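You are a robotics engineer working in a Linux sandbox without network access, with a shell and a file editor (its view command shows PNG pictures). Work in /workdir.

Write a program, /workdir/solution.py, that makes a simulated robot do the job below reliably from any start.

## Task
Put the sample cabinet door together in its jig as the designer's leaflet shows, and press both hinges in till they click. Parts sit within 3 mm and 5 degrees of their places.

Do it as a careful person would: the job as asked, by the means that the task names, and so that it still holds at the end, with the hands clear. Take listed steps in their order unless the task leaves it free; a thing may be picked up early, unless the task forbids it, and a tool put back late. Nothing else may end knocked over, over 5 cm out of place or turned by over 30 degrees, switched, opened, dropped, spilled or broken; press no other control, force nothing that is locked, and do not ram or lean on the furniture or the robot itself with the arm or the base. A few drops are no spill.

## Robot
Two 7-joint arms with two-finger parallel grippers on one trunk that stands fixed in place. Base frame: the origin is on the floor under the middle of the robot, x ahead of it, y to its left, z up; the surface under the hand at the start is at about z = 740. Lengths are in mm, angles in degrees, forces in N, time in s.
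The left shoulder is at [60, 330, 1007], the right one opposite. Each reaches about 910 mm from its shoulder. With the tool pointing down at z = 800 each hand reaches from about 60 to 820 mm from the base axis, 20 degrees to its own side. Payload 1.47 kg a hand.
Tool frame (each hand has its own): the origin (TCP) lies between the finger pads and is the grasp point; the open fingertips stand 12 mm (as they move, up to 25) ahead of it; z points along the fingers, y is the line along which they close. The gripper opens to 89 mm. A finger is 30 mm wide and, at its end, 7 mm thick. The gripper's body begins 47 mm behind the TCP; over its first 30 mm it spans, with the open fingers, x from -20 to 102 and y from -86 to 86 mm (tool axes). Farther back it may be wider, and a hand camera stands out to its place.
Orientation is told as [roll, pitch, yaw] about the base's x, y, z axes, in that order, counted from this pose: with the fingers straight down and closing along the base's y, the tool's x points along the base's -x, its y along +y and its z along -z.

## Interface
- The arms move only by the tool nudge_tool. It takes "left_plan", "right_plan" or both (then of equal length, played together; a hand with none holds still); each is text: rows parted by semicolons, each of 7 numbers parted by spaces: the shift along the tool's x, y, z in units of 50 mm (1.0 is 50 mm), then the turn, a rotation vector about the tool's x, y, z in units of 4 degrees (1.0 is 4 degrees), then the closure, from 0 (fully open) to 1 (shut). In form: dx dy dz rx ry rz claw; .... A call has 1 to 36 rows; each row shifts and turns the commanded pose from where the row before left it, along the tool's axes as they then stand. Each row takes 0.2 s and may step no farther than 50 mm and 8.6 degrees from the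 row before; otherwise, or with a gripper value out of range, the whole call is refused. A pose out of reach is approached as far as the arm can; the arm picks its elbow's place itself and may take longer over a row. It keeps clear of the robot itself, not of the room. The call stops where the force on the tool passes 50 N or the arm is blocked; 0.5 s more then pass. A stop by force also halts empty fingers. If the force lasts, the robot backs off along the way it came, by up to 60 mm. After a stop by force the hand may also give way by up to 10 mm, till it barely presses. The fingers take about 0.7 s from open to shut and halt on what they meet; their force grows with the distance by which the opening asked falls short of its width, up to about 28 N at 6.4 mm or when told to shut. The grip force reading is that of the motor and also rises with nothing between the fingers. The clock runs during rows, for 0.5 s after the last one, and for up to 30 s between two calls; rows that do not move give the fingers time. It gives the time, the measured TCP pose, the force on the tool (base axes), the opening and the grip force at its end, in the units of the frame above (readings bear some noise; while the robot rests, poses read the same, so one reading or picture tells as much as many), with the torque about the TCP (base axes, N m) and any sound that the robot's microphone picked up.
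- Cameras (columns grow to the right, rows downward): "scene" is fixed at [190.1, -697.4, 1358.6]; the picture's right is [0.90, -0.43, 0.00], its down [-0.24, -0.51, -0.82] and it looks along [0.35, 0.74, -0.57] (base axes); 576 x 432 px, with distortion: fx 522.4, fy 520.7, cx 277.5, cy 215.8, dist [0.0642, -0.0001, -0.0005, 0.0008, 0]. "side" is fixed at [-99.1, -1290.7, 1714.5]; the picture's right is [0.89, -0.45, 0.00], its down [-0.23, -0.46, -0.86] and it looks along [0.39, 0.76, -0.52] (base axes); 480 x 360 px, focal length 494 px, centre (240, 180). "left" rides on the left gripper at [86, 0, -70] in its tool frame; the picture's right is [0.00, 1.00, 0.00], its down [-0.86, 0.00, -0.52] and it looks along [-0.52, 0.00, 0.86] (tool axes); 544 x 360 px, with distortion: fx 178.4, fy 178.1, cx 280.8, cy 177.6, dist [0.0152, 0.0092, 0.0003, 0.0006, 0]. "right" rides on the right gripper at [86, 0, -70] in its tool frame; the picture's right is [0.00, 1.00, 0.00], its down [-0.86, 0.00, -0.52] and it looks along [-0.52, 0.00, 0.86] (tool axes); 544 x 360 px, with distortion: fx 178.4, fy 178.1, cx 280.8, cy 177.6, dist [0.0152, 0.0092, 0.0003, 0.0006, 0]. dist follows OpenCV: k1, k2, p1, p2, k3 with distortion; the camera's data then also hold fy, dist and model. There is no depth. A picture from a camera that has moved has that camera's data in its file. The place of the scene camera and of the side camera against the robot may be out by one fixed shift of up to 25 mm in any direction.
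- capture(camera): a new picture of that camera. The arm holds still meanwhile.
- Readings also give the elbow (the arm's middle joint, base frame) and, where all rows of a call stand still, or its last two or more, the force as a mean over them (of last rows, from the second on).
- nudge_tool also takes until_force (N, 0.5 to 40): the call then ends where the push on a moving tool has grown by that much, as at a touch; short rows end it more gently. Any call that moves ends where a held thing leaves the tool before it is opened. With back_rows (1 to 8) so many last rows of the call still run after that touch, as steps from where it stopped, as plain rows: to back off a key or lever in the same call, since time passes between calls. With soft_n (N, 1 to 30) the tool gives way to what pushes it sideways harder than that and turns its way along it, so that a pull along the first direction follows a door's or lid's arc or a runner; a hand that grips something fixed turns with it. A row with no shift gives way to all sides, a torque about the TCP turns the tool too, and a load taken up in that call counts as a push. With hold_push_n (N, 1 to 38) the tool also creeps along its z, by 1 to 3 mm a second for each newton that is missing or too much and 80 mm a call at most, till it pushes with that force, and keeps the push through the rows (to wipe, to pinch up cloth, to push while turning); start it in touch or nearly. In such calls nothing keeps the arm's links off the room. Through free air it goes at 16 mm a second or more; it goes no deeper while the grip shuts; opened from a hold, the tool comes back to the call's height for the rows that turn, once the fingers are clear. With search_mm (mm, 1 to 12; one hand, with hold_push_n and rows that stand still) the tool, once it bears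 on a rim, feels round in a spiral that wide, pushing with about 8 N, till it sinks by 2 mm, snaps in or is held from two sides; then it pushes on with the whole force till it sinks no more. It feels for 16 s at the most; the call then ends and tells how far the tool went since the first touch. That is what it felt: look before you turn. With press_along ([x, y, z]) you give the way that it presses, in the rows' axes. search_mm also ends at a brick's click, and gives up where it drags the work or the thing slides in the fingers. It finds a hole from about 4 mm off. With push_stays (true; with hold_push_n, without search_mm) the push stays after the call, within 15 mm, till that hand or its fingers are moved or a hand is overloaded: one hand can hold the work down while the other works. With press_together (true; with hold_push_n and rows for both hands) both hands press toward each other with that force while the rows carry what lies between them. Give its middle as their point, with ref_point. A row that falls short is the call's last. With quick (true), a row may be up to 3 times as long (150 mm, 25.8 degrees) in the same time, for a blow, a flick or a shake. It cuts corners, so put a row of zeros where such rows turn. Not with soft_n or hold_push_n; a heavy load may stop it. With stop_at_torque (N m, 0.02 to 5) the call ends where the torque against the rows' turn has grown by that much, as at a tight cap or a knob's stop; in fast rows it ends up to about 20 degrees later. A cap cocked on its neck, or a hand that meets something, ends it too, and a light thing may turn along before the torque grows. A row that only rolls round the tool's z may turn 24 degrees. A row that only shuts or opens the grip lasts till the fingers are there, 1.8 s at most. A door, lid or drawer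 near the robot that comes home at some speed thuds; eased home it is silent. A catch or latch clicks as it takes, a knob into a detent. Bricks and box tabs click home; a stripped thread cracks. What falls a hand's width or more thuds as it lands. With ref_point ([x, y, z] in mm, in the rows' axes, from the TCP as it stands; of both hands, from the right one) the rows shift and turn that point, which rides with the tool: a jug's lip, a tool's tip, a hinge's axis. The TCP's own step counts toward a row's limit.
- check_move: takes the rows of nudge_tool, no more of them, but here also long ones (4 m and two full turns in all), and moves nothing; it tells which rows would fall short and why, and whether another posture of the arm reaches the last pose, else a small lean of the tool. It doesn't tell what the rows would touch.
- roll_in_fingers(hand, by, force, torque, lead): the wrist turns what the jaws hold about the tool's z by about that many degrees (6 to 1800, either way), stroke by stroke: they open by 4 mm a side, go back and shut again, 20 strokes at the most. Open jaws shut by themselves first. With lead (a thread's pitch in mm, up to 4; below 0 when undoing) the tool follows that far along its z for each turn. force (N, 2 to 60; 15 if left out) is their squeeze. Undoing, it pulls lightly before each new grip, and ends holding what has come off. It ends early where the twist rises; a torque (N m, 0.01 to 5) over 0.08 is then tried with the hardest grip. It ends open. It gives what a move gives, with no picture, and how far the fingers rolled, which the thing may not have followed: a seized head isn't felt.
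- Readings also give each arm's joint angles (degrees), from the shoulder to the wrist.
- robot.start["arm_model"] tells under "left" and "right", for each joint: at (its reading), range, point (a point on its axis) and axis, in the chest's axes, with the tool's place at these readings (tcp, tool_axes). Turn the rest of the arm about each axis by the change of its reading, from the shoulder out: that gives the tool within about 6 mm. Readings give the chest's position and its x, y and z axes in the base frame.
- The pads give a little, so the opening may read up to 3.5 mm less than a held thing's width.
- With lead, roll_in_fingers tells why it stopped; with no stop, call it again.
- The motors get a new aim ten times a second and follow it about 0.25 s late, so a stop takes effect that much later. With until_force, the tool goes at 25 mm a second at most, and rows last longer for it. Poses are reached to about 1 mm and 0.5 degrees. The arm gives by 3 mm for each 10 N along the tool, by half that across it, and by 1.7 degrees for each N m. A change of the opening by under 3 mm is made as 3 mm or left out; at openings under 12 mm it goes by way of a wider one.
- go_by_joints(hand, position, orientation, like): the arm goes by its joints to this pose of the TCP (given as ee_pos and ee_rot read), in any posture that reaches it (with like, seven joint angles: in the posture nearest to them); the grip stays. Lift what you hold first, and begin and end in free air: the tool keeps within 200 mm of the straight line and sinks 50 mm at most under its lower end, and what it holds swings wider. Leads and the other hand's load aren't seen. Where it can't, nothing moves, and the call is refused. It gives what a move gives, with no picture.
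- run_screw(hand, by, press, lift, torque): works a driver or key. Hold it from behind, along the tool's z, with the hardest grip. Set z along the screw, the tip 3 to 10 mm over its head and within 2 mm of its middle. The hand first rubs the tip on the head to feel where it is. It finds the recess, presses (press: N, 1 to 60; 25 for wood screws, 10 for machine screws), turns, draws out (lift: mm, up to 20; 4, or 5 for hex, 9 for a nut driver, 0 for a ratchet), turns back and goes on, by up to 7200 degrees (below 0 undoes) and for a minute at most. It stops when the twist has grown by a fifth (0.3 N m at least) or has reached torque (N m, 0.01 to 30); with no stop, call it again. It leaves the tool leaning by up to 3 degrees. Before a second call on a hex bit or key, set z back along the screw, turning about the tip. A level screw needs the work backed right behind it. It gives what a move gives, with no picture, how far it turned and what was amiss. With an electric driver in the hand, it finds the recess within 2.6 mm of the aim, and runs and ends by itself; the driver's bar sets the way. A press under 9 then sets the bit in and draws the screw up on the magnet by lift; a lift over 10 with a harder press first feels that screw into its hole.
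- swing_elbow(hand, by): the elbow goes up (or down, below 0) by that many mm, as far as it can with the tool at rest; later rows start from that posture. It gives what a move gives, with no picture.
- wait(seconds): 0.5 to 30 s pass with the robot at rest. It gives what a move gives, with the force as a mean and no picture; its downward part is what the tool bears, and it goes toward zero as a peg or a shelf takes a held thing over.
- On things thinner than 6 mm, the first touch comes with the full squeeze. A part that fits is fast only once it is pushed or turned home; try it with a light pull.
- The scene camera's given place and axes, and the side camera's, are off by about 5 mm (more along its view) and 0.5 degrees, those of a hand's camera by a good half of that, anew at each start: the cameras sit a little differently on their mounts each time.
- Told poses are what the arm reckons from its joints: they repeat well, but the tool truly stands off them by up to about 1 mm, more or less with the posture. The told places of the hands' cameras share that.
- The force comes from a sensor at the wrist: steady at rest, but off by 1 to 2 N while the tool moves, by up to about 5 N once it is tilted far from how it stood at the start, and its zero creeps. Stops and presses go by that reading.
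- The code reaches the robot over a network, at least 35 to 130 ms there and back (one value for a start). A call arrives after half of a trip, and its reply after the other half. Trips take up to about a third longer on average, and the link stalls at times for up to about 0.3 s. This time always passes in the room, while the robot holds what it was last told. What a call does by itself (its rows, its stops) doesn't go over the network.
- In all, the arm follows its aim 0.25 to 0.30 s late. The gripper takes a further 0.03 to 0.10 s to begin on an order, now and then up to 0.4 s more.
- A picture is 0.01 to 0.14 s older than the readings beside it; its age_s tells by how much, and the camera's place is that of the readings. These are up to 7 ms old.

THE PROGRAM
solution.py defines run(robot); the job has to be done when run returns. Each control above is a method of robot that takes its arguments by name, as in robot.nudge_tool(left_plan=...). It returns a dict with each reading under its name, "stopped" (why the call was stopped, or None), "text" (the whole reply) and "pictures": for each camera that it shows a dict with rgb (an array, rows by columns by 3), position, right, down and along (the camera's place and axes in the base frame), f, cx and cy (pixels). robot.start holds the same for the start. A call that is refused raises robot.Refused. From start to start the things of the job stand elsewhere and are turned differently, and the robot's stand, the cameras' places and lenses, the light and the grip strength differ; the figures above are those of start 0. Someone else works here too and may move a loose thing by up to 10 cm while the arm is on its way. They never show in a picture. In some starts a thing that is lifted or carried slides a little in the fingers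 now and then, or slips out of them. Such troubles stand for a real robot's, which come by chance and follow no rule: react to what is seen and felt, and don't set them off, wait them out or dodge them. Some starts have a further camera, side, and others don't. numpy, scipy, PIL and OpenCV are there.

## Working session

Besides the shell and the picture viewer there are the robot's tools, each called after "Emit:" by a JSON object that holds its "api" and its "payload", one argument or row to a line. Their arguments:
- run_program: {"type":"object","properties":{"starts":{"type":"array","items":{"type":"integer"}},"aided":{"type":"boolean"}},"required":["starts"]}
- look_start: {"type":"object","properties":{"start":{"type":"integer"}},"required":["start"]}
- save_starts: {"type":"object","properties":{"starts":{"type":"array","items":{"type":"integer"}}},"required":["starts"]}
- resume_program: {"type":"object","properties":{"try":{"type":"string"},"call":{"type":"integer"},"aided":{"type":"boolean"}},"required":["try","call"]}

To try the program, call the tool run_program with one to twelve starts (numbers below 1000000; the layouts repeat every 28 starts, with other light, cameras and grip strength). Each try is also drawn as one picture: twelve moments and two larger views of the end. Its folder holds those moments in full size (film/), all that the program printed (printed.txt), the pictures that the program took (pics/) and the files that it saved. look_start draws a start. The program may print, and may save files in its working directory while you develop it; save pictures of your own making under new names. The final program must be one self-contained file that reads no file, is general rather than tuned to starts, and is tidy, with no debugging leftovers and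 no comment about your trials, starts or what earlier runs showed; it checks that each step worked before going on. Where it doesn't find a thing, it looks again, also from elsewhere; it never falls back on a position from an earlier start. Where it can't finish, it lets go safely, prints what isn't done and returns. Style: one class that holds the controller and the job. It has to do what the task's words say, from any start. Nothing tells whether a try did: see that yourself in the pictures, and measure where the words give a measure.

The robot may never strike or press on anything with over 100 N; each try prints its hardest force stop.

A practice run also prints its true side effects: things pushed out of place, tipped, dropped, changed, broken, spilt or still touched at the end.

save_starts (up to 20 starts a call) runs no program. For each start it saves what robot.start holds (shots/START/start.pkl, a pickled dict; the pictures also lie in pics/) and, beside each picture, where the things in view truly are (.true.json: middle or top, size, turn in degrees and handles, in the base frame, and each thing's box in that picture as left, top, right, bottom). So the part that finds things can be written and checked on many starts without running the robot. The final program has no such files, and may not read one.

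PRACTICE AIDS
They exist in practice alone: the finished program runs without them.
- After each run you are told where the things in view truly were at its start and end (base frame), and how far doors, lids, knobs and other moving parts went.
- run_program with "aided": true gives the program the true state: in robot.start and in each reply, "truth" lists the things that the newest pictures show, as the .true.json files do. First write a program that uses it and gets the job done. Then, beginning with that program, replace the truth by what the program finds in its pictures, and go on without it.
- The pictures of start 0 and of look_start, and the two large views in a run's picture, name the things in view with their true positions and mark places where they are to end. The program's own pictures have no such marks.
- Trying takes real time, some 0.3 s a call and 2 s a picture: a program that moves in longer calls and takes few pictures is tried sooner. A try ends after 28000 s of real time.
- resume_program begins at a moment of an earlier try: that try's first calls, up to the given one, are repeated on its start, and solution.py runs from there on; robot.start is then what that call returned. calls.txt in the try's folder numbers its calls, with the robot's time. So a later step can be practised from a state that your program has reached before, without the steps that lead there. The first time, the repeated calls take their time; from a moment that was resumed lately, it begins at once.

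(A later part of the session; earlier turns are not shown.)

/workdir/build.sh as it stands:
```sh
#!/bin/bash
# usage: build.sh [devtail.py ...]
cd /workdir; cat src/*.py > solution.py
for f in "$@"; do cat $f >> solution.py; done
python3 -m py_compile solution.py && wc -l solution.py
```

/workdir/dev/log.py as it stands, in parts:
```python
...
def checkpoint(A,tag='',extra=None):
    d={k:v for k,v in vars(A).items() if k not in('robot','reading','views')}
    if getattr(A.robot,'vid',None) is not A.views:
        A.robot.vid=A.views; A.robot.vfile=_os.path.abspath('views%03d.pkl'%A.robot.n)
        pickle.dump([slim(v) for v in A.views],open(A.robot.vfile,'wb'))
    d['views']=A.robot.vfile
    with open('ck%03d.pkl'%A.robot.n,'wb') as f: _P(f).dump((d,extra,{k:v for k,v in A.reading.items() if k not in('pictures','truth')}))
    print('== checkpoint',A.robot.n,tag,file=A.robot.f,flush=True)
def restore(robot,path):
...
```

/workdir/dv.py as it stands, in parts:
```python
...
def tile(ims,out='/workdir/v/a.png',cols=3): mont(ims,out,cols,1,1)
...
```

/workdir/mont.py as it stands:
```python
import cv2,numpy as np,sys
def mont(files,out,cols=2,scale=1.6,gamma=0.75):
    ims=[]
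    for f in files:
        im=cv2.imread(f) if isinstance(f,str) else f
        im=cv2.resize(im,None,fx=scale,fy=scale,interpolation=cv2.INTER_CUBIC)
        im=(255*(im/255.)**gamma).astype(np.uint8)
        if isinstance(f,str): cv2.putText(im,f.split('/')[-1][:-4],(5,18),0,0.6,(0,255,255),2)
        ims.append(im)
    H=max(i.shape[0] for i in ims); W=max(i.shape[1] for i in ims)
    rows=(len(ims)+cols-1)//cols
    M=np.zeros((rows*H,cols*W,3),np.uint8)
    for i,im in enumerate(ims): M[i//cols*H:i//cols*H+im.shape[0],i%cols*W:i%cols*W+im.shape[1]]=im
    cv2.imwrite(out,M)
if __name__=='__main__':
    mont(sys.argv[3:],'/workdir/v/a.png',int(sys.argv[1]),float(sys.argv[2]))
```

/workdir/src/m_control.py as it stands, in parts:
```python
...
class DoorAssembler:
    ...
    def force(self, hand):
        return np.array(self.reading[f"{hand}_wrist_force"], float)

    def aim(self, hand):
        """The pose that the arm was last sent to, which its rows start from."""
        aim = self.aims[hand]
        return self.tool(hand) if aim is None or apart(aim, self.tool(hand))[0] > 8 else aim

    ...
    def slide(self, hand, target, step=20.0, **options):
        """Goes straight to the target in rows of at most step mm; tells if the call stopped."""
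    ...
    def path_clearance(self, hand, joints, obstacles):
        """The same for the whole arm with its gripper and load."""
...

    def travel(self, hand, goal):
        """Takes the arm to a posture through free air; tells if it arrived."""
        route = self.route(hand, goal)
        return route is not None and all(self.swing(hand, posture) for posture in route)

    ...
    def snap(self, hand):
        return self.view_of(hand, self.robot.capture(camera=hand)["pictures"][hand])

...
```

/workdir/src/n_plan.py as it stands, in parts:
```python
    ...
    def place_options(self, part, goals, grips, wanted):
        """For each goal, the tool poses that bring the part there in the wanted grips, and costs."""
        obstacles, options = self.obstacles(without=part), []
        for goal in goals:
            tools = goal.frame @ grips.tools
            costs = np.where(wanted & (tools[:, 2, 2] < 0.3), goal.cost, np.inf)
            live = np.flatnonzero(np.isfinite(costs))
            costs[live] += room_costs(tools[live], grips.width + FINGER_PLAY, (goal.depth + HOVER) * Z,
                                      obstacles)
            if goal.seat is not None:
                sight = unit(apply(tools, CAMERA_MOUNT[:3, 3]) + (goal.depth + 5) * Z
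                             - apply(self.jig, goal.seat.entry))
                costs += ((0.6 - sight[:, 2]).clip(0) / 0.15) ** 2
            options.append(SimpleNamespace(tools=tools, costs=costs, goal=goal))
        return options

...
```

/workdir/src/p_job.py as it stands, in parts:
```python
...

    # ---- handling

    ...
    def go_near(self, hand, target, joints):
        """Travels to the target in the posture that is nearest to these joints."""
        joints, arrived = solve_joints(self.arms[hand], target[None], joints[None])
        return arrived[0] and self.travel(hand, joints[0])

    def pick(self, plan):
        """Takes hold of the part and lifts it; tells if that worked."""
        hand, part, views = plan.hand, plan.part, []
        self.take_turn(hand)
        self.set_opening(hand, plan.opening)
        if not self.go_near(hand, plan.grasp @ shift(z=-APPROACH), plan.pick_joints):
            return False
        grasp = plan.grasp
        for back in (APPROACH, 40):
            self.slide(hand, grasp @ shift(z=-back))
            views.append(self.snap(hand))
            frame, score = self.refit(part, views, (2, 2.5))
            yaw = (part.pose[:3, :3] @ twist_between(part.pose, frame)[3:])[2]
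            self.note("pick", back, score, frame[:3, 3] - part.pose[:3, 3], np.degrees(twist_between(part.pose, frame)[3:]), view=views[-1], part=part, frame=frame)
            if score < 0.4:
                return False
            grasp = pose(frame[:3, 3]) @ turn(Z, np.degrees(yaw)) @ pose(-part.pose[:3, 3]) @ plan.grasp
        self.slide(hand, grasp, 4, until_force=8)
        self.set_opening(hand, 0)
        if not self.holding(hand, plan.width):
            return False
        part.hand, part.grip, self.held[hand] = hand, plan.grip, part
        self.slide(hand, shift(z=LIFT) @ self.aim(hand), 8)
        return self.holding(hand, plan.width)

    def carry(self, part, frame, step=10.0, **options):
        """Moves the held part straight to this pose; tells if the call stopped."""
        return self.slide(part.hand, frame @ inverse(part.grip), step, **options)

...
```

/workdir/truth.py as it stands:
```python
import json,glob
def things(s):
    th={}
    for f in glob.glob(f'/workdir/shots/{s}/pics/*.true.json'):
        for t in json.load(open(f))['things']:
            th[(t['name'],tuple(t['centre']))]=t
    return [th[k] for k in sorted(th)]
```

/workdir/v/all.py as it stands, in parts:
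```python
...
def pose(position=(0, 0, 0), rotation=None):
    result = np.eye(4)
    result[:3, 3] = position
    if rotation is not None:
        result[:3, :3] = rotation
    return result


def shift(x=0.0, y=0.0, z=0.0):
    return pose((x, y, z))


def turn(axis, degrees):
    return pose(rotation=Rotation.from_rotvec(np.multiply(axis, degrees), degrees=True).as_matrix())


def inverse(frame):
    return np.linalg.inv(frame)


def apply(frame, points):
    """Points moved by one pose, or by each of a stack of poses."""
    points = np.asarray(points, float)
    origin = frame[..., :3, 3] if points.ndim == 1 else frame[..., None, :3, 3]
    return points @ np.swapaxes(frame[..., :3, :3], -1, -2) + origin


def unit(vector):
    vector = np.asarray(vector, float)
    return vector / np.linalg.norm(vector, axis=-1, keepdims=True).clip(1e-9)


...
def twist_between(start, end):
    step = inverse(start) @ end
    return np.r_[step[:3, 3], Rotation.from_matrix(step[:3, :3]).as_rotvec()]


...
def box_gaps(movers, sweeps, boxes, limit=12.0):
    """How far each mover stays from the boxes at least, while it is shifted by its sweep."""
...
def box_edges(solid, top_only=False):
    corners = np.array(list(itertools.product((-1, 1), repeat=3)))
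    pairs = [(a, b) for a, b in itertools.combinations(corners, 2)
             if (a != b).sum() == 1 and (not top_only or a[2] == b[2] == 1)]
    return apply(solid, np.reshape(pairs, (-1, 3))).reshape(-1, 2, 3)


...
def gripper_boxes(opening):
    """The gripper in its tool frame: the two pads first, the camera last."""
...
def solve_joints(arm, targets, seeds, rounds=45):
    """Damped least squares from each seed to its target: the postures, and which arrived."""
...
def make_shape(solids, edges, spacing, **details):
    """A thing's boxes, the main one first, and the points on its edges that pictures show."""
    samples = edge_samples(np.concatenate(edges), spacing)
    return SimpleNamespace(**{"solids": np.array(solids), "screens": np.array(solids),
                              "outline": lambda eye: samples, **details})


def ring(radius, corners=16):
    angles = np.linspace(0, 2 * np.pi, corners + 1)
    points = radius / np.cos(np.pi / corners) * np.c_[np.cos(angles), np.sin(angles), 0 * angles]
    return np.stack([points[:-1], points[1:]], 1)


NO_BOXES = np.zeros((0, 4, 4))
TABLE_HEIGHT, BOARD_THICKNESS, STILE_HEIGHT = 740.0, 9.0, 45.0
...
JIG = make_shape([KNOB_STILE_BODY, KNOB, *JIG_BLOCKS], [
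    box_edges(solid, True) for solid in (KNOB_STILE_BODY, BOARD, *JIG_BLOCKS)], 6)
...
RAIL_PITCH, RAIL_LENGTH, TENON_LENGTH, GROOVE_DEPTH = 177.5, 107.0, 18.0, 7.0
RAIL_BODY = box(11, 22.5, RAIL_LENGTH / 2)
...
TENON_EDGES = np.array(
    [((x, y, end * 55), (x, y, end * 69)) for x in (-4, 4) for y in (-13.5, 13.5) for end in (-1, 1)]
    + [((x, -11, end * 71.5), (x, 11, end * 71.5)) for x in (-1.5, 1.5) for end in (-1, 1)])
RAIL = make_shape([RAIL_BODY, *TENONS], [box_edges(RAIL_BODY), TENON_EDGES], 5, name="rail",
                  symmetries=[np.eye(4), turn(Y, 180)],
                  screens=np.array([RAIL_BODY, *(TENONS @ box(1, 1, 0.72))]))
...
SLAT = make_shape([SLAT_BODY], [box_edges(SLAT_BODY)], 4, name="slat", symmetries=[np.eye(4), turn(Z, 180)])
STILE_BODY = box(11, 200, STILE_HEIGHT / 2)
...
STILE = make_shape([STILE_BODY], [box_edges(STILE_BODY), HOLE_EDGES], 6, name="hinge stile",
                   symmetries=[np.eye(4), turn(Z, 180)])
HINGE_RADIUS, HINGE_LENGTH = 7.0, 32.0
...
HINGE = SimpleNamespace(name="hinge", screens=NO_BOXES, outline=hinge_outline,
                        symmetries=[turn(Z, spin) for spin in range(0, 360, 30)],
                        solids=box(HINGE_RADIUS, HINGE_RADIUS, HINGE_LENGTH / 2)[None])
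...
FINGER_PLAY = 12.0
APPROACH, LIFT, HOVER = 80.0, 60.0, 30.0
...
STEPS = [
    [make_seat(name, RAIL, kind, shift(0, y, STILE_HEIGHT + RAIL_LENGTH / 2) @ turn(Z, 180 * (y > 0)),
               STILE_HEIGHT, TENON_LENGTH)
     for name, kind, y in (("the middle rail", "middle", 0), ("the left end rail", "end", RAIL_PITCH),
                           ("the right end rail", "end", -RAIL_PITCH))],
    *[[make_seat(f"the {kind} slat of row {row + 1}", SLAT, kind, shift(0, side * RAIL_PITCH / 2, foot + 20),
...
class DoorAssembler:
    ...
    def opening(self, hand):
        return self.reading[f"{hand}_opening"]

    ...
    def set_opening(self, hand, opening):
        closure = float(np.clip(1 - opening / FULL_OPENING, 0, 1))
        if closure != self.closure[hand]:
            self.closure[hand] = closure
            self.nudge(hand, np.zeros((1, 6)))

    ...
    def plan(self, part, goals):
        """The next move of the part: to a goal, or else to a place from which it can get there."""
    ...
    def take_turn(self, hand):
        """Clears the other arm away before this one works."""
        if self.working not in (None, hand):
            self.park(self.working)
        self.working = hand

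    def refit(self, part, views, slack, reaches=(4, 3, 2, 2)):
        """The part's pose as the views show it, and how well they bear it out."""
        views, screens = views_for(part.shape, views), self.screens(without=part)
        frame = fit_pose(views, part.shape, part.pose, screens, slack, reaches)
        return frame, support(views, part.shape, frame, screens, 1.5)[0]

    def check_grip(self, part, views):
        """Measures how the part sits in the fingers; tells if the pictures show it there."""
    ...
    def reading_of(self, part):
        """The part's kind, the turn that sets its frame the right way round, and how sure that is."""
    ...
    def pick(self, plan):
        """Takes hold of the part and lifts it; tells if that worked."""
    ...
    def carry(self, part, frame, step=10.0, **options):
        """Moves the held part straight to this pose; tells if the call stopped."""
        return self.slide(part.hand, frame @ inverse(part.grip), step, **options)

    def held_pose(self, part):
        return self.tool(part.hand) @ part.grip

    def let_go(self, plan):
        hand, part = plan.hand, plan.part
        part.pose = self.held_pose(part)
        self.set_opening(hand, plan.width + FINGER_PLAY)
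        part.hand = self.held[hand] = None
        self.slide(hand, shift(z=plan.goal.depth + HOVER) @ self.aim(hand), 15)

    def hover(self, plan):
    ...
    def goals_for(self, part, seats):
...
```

```bash
cd /workdir && python3 - <<'E'
s=open('src/m_control.py').read()
s=s.replace('''    def travel(self, hand, goal):
        """Takes the arm to a posture through free air; tells if it arrived."""
''','''    def withdraw(self, hand):
        """Backs the hand out of a tight place on the straight way that leaves it most room."""
        tool, obstacles, lengths = self.aim(hand), self.obstacles(), np.arange(0, 161, 8.0)
        if self.path_clearance(hand, self.joints(hand)[None], obstacles)[0] > 15:
            return
        ways = []
        for way in unit([Z, Z - tool[:3, 2], -tool[:3, 2], Z - X]):
            tools = np.array([pose(way * length) @ tool for length in lengths])
            joints, arrived = solve_joints(self.arms[hand], tools, np.tile(self.joints(hand), (len(tools), 1)))
            room = np.where(arrived, self.path_clearance(hand, joints, obstacles), -99)
            merit = room.clip(max=24) - 6 * (room[0] - np.minimum.accumulate(room)) - lengths / 40
            ways.append((merit.max(), tools[merit.argmax()]))
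        self.slide(hand, max(ways, key=lambda way: way[0])[1], 10)

    def travel(self, hand, goal):
        """Takes the arm to a posture through free air; tells if it arrived."""
        self.withdraw(hand)
''')
open('src/m_control.py','w').write(s)
E
cat > dev/ex6.py <<'E'
def rel(A,p):
    f=A.held_pose(p.part); g=p.goal.frame
    return np.r_[f[:3,3]-g[:3,3],g[:3,:3]@np.degrees(twist_between(g,f)[3:])]
def mom(A,h): return np.array(A.reading[h+'_moment'])
def run(robot):
    A,p=restore(robot,'/workdir/runs/015_start0/ck081.pkl'); r=p.part
    of=lambda sh:[p for p in A.parts if p.shape is sh and p.seat is None]
    A.parts[[i for i,q in enumerate(A.parts) if q.shape is RAIL and abs(q.pose[1,3]-197)<5][0]].pose[2,3]-=13
    if not A.pick(p): print('pick failed'); return
    V=A.hover(p); h=p.hand; F=A.force(h); M=mom(A,h)
    off=np.array([1.8,1.5,0.])
    for z in np.arange(18,-3,-1.5):
        A.carry(r,pose(off+z*Z)@p.goal.frame,1.5,until_force=20); d=A.force(h)-F
        A.note('z',z,off[:2],rel(A,p),d,mom(A,h)-M,A.reading['stopped'],say=True)
        off[:2]+=np.clip(d[:2]*.2,-1,1)*(np.abs(d[:2])>.5)
    A.let_go(p); r.seat=p.goal.seat; r.pose=p.goal.frame
    s=[s for s in of(SLAT) if A.reading_of(s)[0]=='teal'][0]
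    p=A.plan(s,A.goals_for(s,STEPS[1])); A.note('plan',p.cost,p.goal.short,inverse(p.grip)[:3,2:].T,say=True); checkpoint(A,'slat',p)
    if not A.pick(p): print('pick failed'); return
    V=A.hover(p)
    A.carry(s,shift(z=p.goal.depth-14)@p.goal.frame,2,until_force=5); checkpoint(A,'slat above',p); v=A.snap(p.hand)
    A.note('slat',view=v,part=s,frame=A.held_pose(s),shapes=[(RAIL,q.pose) for q in A.parts if q.shape is RAIL])
E
./build.sh dev/log.py dev/ex6.py
```

```text
1702 solution.py
```

Emit:
{"api": "resume_program", "payload": {
  "try": "015_start0",
  "call": 81,
  "aided": true
}}

```text
start 0: the program ran to its end; ended at 203 s after 59 calls; force stops 0; side effects: sd slat is still touched; picture: runs/016_start0/film.png
truly, at the start (base frame, mm): end rail middle [760.0, -153.0, 760.0], turned 153.0 degrees; middle rail middle [749.0, -63.0, 760.0], turned 85.0 degrees; end rail middle [570.0, -304.0, 760.0], turned -171.0 degrees; beadboard slat middle [485.0, 330.0, 769.0], turned -90.0 degrees; beadboard slat middle [593.0, 330.0, 769.0], turned -90.0 degrees; beadboard slat middle [755.0, 330.0, 769.0], turned -90.0 degrees; beadboard slat middle [539.0, 330.0, 769.0], turned -90.0 degrees; beadboard slat middle [647.0, 330.0, 769.0], turned -90.0 degrees; beadboard slat middle [701.0, 330.0, 769.0], turned -90.0 degrees; hinge stile middle [480.0, -7.0, 771.0], turned -99.0 degrees; barrel hinge middle [677.0, -102.0, 756.0], turned -145.0 degrees; barrel hinge middle [662.0, -266.0, 756.0], turned 55.0 degrees; knob stile middle [600.0, 20.0, 771.0], turned -90.0 degrees; door kit board middle [625.0, 20.0, 756.0], turned -90.0 degrees
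truly, at the end (base frame, mm): end rail middle [615.0, 197.0, 847.0], turned -89.0 degrees; middle rail middle [615.0, 20.0, 847.0], turned -90.0 degrees; end rail middle [615.0, -158.0, 847.0], turned 90.0 degrees; beadboard slat middle [616.0, 110.0, 924.0], turned -90.0 degrees; beadboard slat middle [593.0, 330.0, 769.0], turned -90.0 degrees; beadboard slat middle [755.0, 330.0, 769.0], turned -90.0 degrees; beadboard slat middle [539.0, 330.0, 769.0], turned -90.0 degrees; beadboard slat middle [647.0, 330.0, 769.0], turned -90.0 degrees; beadboard slat middle [701.0, 330.0, 769.0], turned -90.0 degrees; hinge stile middle [480.0, -7.0, 771.0], turned -99.0 degrees; barrel hinge middle [677.0, -102.0, 756.0], turned -145.0 degrees; barrel hinge middle [662.0, -266.0, 756.0], turned 55.0 degrees; knob stile middle [600.0, 20.0, 771.0], turned -90.0 degrees; door kit board middle [625.0, 20.0, 756.0], turned -90.0 degrees; door leaflet middle [943.0, 3.0, 873.0], turned -89.0 degrees
truly, parts that move: drink can ring pull turns from 0 (shut) to 100 (open) degrees: -0 at the start, -0 to -0 on the way, -0 at the end
z 18.00 [1.8 1.5] [ 1.76  1.92 17.97  0.17  0.06  0.03] [-0.2  0.   0.1] [-0.01  0.02  0.  ] None
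z 16.50 [1.8 1.5] [ 1.06  2.22 16.67  0.19  0.06  0.03] [-0.4  0.   0.6] [ 0.    0.06 -0.02] None
z 15.00 [1.8 1.5] [ 0.88  2.24 16.4   0.29 -0.05  0.02] [-1.5 -0.5  3.5] [0.02 0.08 0.03] None
z 13.50 [1.5 1.4] [ 0.63  1.54 12.84  0.14  0.16  0.13] [-1.  -0.3 -0.3] [0.   0.11 0.05] None
z 12.00 [1.3 1.4] [ 0.53  1.62 11.94  0.18  0.16  0.03] [-1.  -0.2  0.5] [-0.01  0.1   0.02] None
z 10.50 [1.1 1.4] [0.16 1.02 9.57 0.19 0.06 0.03] [-0.4 -0.1  0.2] [-0.02  0.06  0.01] None
z 9.00 [1.1 1.4] [0.16 1.22 8.57 0.17 0.06 0.03] [-0.4 -0.3  0.7] [-0.02  0.05 -0.01] None
z 7.50 [1.1 1.4] [0.35 1.48 8.67 0.   0.06 0.04] [-1.7 -1.8  3.3] [-0.12  0.08 -0.01] None
z 6.00 [0.76 1.04] [ 0.1   1.23  8.53  0.25 -0.15  0.02] [-1.6 -1.4  5.6] [-0.06  0.08 -0.01] None
z 4.50 [0.44 0.76] [ 0.2   0.29  7.63  0.17 -0.14 -0.07] [-1.7 -2.1  6. ] [-0.1   0.08  0.  ] None
z 3.00 [0.1  0.34] [0.16 0.31 2.07 0.14 0.06 0.03] [-0.2 -0.7  0. ] [-0.06  0.03 -0.01] None
z 1.50 [0.1 0.2] [-0.04  0.39  0.87  0.18  0.06 -0.07] [0.1 0.  0.3] [-0.01  0.04 -0.02] None
z 0.00 [0.1 0.2] [ 0.08  0.39 -0.5   0.17 -0.04 -0.07] [-0.2  0.1  0.4] [-0.01  0.   -0.02] None
z -1.50 [0.1 0.2] [ 0.1   0.51 -0.57  0.12 -0.14  0.03] [-1.1  0.   4.3] [-0.11  0.04 -0.05] None
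plan 4.87 0 [[ -0.    -0.34  -0.94]
 [ -0.   -27.99  26.97]]
```

```bash
cd /workdir/runs/016_start0 && tail -12 trace.txt | cut -c1-200; ls n*.jpg ck*; head -3 calls.txt | cut -c1-100; tail -2 calls.txt | cut -c1-100
```

```text
#133 t196/72 go_by left  p[499.1, 277.0, 998.8] F[-0.3, 0.0, 0.2] M[0.0, -0.03, 0.02] o8.0 [   6   -8  -10  124   26   66 -104] dq 5
#134 t197/74 go_by left  p[614.7, 79.7, 996.1] F[-0.6, 0.1, 0.2] M[-0.03, -0.07, 0.03] o8.0 [ 18  21   0  88  21  66 -80] dq 4
#135 t198/75 nudge left  p[615.2, 80.2, 996.2] F[-0.4, 0.2, 0.0] M[-0.04, -0.04, 0.03] o8.0
#136 capture left
   > grip 30.00 0.87 [ 0.69 -0.13 -0.14] [-0.03 -0.04 -0.07]
#137 t200/77 nudge left  p[615.4, 80.4, 974.5] F[-0.4, 0.0, 0.2] M[-0.01, -0.04, 0.02] o8.0
#138 capture left
   > grip 8 0.88 [ 0.35 -0.15  0.64] [-0.13 -0.05 -0.07]
#139 t203/80 nudge left {'until_force': 5} p[615.7, 80.5, 951.3] F[-0.2, 0.1, 0.3] M[-0.01, -0.03, 0.02] o8.0
== checkpoint 139 slat above
#140 capture left
   > slat
ck117.pkl
ck139.pkl
n088_pick.jpg
n090_pick.jpg
n099_grip.jpg
n101_grip.jpg
n127_pick.jpg
n129_pick.jpg
n136_grip.jpg
n138_grip.jpg
n140_slat.jpg
1 2.6 s go_by_joints
2 4.0 s go_by_joints
3 4.2 s capture
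139 202.7 s nudge_tool
140 202.9 s capture
```

View /workdir/runs/016_start0/n140_slat.jpg

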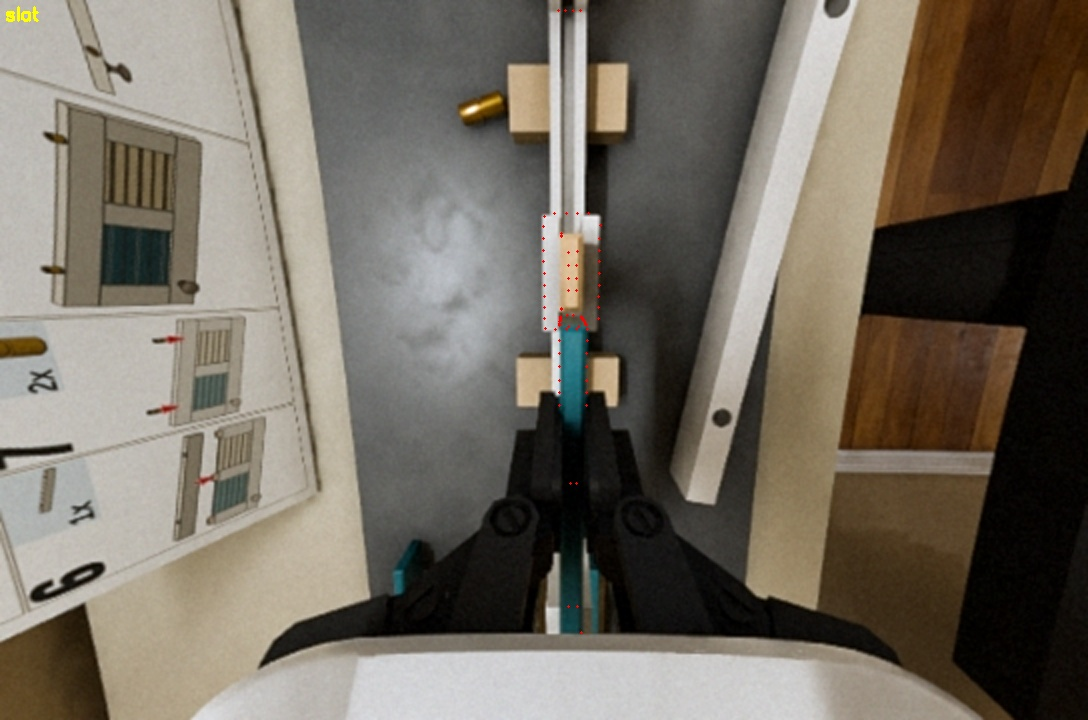

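```bash
cd /workdir && cat > dev/ex6.py <<'E'
def rel(A,p):
    f=A.held_pose(p.part); g=p.goal.frame
    return np.r_[f[:3,3]-g[:3,3],g[:3,:3]@np.degrees(twist_between(g,f)[3:])]
def mom(A,h): return np.array(A.reading[h+'_moment'])
def run(robot):
    A,p=restore(robot,'/workdir/runs/016_start0/ck139.pkl'); s=p.part; h=p.hand
    top=p.goal.depth-18
    for x in (0,-.6,-1.2,-1.8,-2.4,.6,1.2,0):
        A.carry(s,shift(x,0,top+2)@p.goal.frame,3); F=A.force(h); M=mom(A,h); r0=rel(A,p)
        A.carry(s,shift(x,0,top-2)@p.goal.frame,1,until_force=12); d=A.force(h)-F
        A.note('x',x,r0[[0,5]],rel(A,p)-[0,0,top,0,0,0],d,mom(A,h)-M,A.reading['stopped'],say=True)
        A.carry(s,shift(x,0,top+2)@p.goal.frame,3)
E
./build.sh dev/log.py dev/ex6.py
```

```text
1692 solution.py
```

Emit:
{"api": "resume_program", "payload": {
  "try": "016_start0",
  "call": 139
}}

```text
start 0: the program ran to its end; ended at 231 s after 24 calls; force stops 0; side effects: sd slat is still touched; picture: runs/017_start0/film.png
truly, at the start (base frame, mm): end rail middle [760.0, -153.0, 760.0], turned 153.0 degrees; middle rail middle [749.0, -63.0, 760.0], turned 85.0 degrees; end rail middle [570.0, -304.0, 760.0], turned -171.0 degrees; beadboard slat middle [485.0, 330.0, 769.0], turned -90.0 degrees; beadboard slat middle [593.0, 330.0, 769.0], turned -90.0 degrees; beadboard slat middle [755.0, 330.0, 769.0], turned -90.0 degrees; beadboard slat middle [539.0, 330.0, 769.0], turned -90.0 degrees; beadboard slat middle [647.0, 330.0, 769.0], turned -90.0 degrees; beadboard slat middle [701.0, 330.0, 769.0], turned -90.0 degrees; hinge stile middle [480.0, -7.0, 771.0], turned -99.0 degrees; barrel hinge middle [677.0, -102.0, 756.0], turned -145.0 degrees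; barrel hinge middle [662.0, -266.0, 756.0], turned 55.0 degrees; knob stile middle [600.0, 20.0, 771.0], turned -90.0 degrees; door kit board middle [625.0, 20.0, 756.0], turned -90.0 degrees
truly, at the end (base frame, mm): end rail middle [615.0, 197.0, 847.0], turned -90.0 degrees; middle rail middle [615.0, 20.0, 847.0], turned -90.0 degrees; end rail middle [615.0, -158.0, 847.0], turned 90.0 degrees; beadboard slat middle [615.0, 109.0, 921.0], turned -90.0 degrees; beadboard slat middle [593.0, 330.0, 769.0], turned -90.0 degrees; beadboard slat middle [755.0, 330.0, 769.0], turned -90.0 degrees; beadboard slat middle [539.0, 330.0, 769.0], turned -90.0 degrees; beadboard slat middle [647.0, 330.0, 769.0], turned -90.0 degrees; beadboard slat middle [701.0, 330.0, 769.0], turned -90.0 degrees; hinge stile middle [480.0, -7.0, 771.0], turned -99.0 degrees; barrel hinge middle [677.0, -102.0, 756.0], turned -145.0 degrees; barrel hinge middle [662.0, -266.0, 756.0], turned 55.0 degrees; knob stile middle [600.0, 20.0, 771.0], turned -90.0 degrees; door kit board middle [625.0, 20.0, 756.0], turned -90.0 degrees; door leaflet middle [943.0, 3.0, 873.0], turned -89.0 degrees
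x 0 [ 0.37 -0.04] [ 0.27  0.03 -2.21  0.03 -0.17 -0.04] [0.1 0.  0. ] [ 0.01 -0.01  0.01] None
x -0.60 [-1.03 -0.04] [-0.53  0.33 -2.81  0.03 -0.17 -0.04] [0.1 0.1 0.1] [ 0.   -0.01  0.  ] None
x -1.20 [-0.63 -0.04] [-0.73  0.43 -2.41  0.03 -0.17 -0.04] [-0.1  0.   0.2] [ 0.   -0.03  0.  ] None
x -1.80 [-1.73 -0.04] [-0.85  1.09  0.84 -0.27 -0.27 -0.1 ] [-0.5  0.9  4.5] [-0.14  0.06 -0.04] None
x -2.40 [-1.63 -0.04] [-1.62  0.94  0.59 -0.17 -0.36 -0.07] [0.  0.9 4. ] [-0.1   0.05 -0.03] None
x 0.60 [ 0.77 -0.04] [ 0.87  0.53 -2.31  0.03 -0.17 -0.04] [-0.2 -0.1  0.3] [0.02 0.   0.01] None
x 1.20 [ 0.47 -0.04] [ 1.37  0.33 -2.51  0.03 -0.17 -0.04] [0.1 0.1 0. ] [-0.01  0.04 -0.01] None
x 0 [-0.03 -0.04] [ 0.37  0.43 -2.71  0.03 -0.17 -0.04] [ 0.  -0.1  0.3] [ 0.02 -0.01  0.  ] None
```

```bash
cd /workdir && cat > src/h_seats.py <<'E'


# ---------------------------------------------------------------------------------- the leaflet

SHOULDER = STILE_HEIGHT + RAIL_LENGTH
DOOR_TOP = SHOULDER + STILE_HEIGHT
HINGE_PROUD = 15.0
STILE_SEAT = shift(z=SHOULDER + STILE_HEIGHT / 2)


def make_seat(name, shape, kind, frame, mouth, guide, lead=0.0):
    """A part's place in the jig's frame.

    The part enters at the height of the mouth, after passing between other parts for the length
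    of the lead. The guide is what a camera sees of the mouth.
    """
    foot = apply(frame @ shape.solids, -Z)[:, 2].min()
    return SimpleNamespace(name=name, shape=shape, kind=kind, frame=frame, guide=guide, lead=lead,
                           mouth=np.r_[frame[:2, 3], mouth], depth=mouth - foot + lead)


def rail_seat(name, kind, y):
    frame = shift(0, y, STILE_HEIGHT + RAIL_LENGTH / 2) @ turn(Z, 180 * (y > 0))
    return make_seat(name, RAIL, kind, frame, STILE_HEIGHT, JIG)


def rail_tops(places):
    edges = np.r_[box_edges(RAIL_BODY, True), TENON_EDGES[TENON_EDGES[:, 0, 2] > 0]].reshape(-1, 3)
    frames = [shift(0, y, SHOULDER - RAIL_LENGTH / 2) for y in places]
    return make_shape(NO_BOXES, [apply(frame, edges).reshape(-1, 2, 3) for frame in frames], 3)


def slat_seat(row, kind, side):
    frame = shift(0, side * RAIL_PITCH / 2, STILE_HEIGHT - GROOVE_DEPTH + 40 * row - 20)
    return make_seat(f"the {kind} slat of row {row}", SLAT, kind, frame, SHOULDER,
                     rail_tops((0, side * RAIL_PITCH)), TENON_LENGTH)


def hinge_seat(name, y):
    guide = make_shape(NO_BOXES, [box_edges(STILE_SEAT @ STILE_BODY, True), ring(7.0) + (0, y, DOOR_TOP)], 4)
    return make_seat(name, HINGE, "hinge", shift(0, y, DOOR_TOP + HINGE_PROUD - HINGE_LENGTH / 2), DOOR_TOP, guide)


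STEPS = [[rail_seat("the middle rail", "middle", 0), rail_seat("the left end rail", "end", RAIL_PITCH),
          rail_seat("the right end rail", "end", -RAIL_PITCH)],
         *[[slat_seat(row, "teal", 1), slat_seat(row, "cream", -1)] for row in (1, 2, 3)],
         [make_seat("the hinge stile", STILE, "stile", STILE_SEAT, SHOULDER + TENON_LENGTH,
                    rail_tops((-RAIL_PITCH, 0, RAIL_PITCH)))],
         [hinge_seat("the left hinge", 130), hinge_seat("the right hinge", -130)]]
SEATS = [seat for step in STEPS for seat in step]
E
sed -i 's/goal.seat.entry/goal.seat.mouth/' src/n_plan.py
python3 - <<'E'
s=open('/workdir/src/p_job.py').read()
head=s[:s.index('    # ---- handling')]
open('/workdir/src/p_job.py','w').write(head.rstrip()+'\n')
E
cat > src/q_hands.py <<'E'

    # ---- handling

    def holding(self, plan):
        return plan.width - 5 < self.opening(plan.hand) < plan.width + 2.5

    def held_pose(self, part):
        return self.tool(part.hand) @ part.grip

    def go_near(self, hand, target, joints):
        """Travels to the target in the posture that is nearest to these joints."""
        joints, arrived = solve_joints(self.arms[hand], target[None], joints[None])
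        return arrived[0] and self.travel(hand, joints[0])

    def carry(self, part, frame, step=10.0, **options):
        """Moves the held part straight to this pose; tells if the call stopped."""
        return self.slide(part.hand, frame @ inverse(part.grip), step, **options)

    def pick(self, plan):
        """Takes hold of the part and lifts it; tells if that worked."""
        hand, part, grasp, views = plan.hand, plan.part, plan.grasp, []
        self.take_turn(hand)
        self.set_opening(hand, plan.opening)
        if not self.go_near(hand, grasp @ shift(z=-APPROACH), plan.pick_joints):
            return False
        for back in (APPROACH / 2, 0):
            views.append(self.snap(hand))
            frame, score = self.refit(part, views, (2, 2.5))
            yaw = np.degrees(part.pose[:3, :3] @ twist_between(part.pose, frame)[3:])[2]
            self.note("pick", back, score, frame[:3, 3] - part.pose[:3, 3], yaw, view=views[-1], part=part, frame=frame)
            grasp = pose(frame[:3, 3]) @ turn(Z, yaw) @ pose(-part.pose[:3, 3]) @ plan.grasp
            if score < 0.45 or self.slide(hand, grasp @ shift(z=-back), 4, until_force=6):
                return False
        self.set_opening(hand, 0)
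        if not self.holding(plan):
            self.set_opening(hand, plan.opening)
            return False
        part.hand, part.grip, self.held[hand] = hand, plan.grip, part
        plan.grasp = self.aim(hand)
        return not self.slide(hand, shift(z=LIFT) @ plan.grasp, 5, until_force=12) and self.holding(plan)

    def line_up(self, plan):
        """Brings the part over its goal and gives the goal as the camera sees it there, or None."""
        hand, part, goal = plan.hand, plan.part, plan.goal
        frame, views = goal.frame, []
        if not self.go_near(hand, shift(z=goal.depth + HOVER) @ frame @ inverse(part.grip), plan.place_joints):
            return None
        for height in (HOVER / 3, 4):
            views.append(self.snap(hand))
            if not self.check_grip(part, views[-1]):
                return None
            if goal.seat is not None:
                jig = self.sight(goal.seat, views)
                if jig is None:
                    return None
                frame = jig @ inverse(self.jig) @ goal.frame
            gaps = box_gaps(frame @ inverse(part.grip) @ gripper_boxes(plan.width),
                            (goal.depth + height) * Z, self.obstacles())
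            if gaps.min() < 0.5 or self.carry(part, shift(z=goal.depth + height) @ frame, 4, until_force=6):
                return None
        return frame

    def feel_down(self, plan, frame):
        """Lowers the part by feel and gives the height by which it stays short of the frame.

        The hand gives way to side forces; where the part lands on a ledge, it tries beside that.
        """
        hand, part, goal = plan.hand, plan.part, plan.goal
        mouth = goal.depth - (0 if goal.seat is None else goal.seat.lead)
        firm = 3.0 if part.shape is SLAT else 7.0
        rest, dodges = self.force(hand), list(DODGES[part.shape.name] if goal.seat is not None else ())
        give, dodge, height, left, stalls = np.zeros(3), np.eye(4), mouth - 2, np.inf, 0
        for _ in range(70):
            stopped = self.carry(part, pose(give + height * Z) @ frame @ dodge, 2, until_force=firm + 7)
            if not self.holding(plan):
                return np.inf
            push, left = self.force(hand) - rest, (self.held_pose(part) - frame)[2, 3]
            self.note("feel", height, left, push, give[:2], stopped)
            if left < (2 if push[2] > 2 or stopped else 0.5 if goal.short else -2):
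                break
            side = push * (1, 1, 0) * (np.abs(push) > 0.7)
            give = (give + (0.35 * side).clip(-0.8, 0.8)).clip(-4, 4)
            if push[2] < firm and not stopped:
                height = max(height - 25, 8) if 10.5 < height < mouth - 6 else height - 2.3
                stalls = 0
            elif side.any() and stalls < 2:
                stalls += 1
            elif dodges:
                self.slide(hand, shift(z=2.5) @ self.tool(hand), 2)
                self.check_grip(part, self.snap(hand))
                x, y, yaw = dodges.pop(0)
                height, dodge = (self.held_pose(part) - frame)[2, 3], shift(x, y) @ turn(Z, yaw)
                self.carry(part, pose(give + height * Z) @ frame @ dodge, 1, until_force=firm + 7)
                height, stalls = left - 2, 0
            else:
                break
        return left

    def let_go(self, plan):
        hand, part = plan.hand, plan.part
        part.pose = self.held_pose(part)
        self.set_opening(hand, plan.width + FINGER_PLAY)
        part.hand = self.held[hand] = None
        self.withdraw(hand)

    def put_back(self, plan):
        """Returns a part that is still in the fingers to where it was taken from, and lets go."""
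        hand, part = plan.hand, plan.part
        if self.holding(plan):
            self.withdraw(hand)
            if self.go_near(hand, shift(z=LIFT) @ plan.grasp, plan.pick_joints):
                self.slide(hand, shift(z=-5) @ plan.grasp, 2, until_force=3)
            elif self.holding(plan):
                self.slide(hand, shift(z=-300) @ self.aim(hand), 8, until_force=3)
        self.let_go(plan)

    def press(self, part, goal, spot, force):
        """Pushes with the shut fingers on a spot of the part's top; gives how high that stays."""
        top = goal.frame[:3, 3] + spot + np.abs((goal.frame @ part.shape.solids)[:, 2]).sum(1).max() * Z - goal.frame[2, 3] * Z
        return top
E
cat > t2.py <<'E'
exec(open('dv.py').read())
for s in SEATS: print(s.name,s.frame[:3,3],s.depth,s.lead,s.mouth)
E
python3 t2.py
```

```text
the middle rail [ 0.   0.  98.5] 18.0 0.0 [ 0.  0. 45.]
the left end rail [  0.  177.5  98.5] 18.0 0.0 [  0.  177.5  45. ]
the right end rail [   0.  -177.5   98.5] 18.0 0.0 [   0.  -177.5   45. ]
the teal slat of row 1 [ 0.   88.75 58.  ] 132.0 18.0 [  0.    88.75 152.  ]
the cream slat of row 1 [  0.   -88.75  58.  ] 132.0 18.0 [  0.   -88.75 152.  ]
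the teal slat of row 2 [ 0.   88.75 98.  ] 92.0 18.0 [  0.    88.75 152.  ]
the cream slat of row 2 [  0.   -88.75  98.  ] 92.0 18.0 [  0.   -88.75 152.  ]
the teal slat of row 3 [  0.    88.75 138.  ] 52.0 18.0 [  0.    88.75 152.  ]
the cream slat of row 3 [  0.   -88.75 138.  ] 52.0 18.0 [  0.   -88.75 152.  ]
the hinge stile [  0.    0.  174.5] 18.0 0.0 [  0.   0. 170.]
the left hinge [  0. 130. 196.] 17.0 0.0 [  0. 130. 197.]
the right hinge [   0. -130.  196.] 17.0 0.0 [   0. -130.  197.]
```

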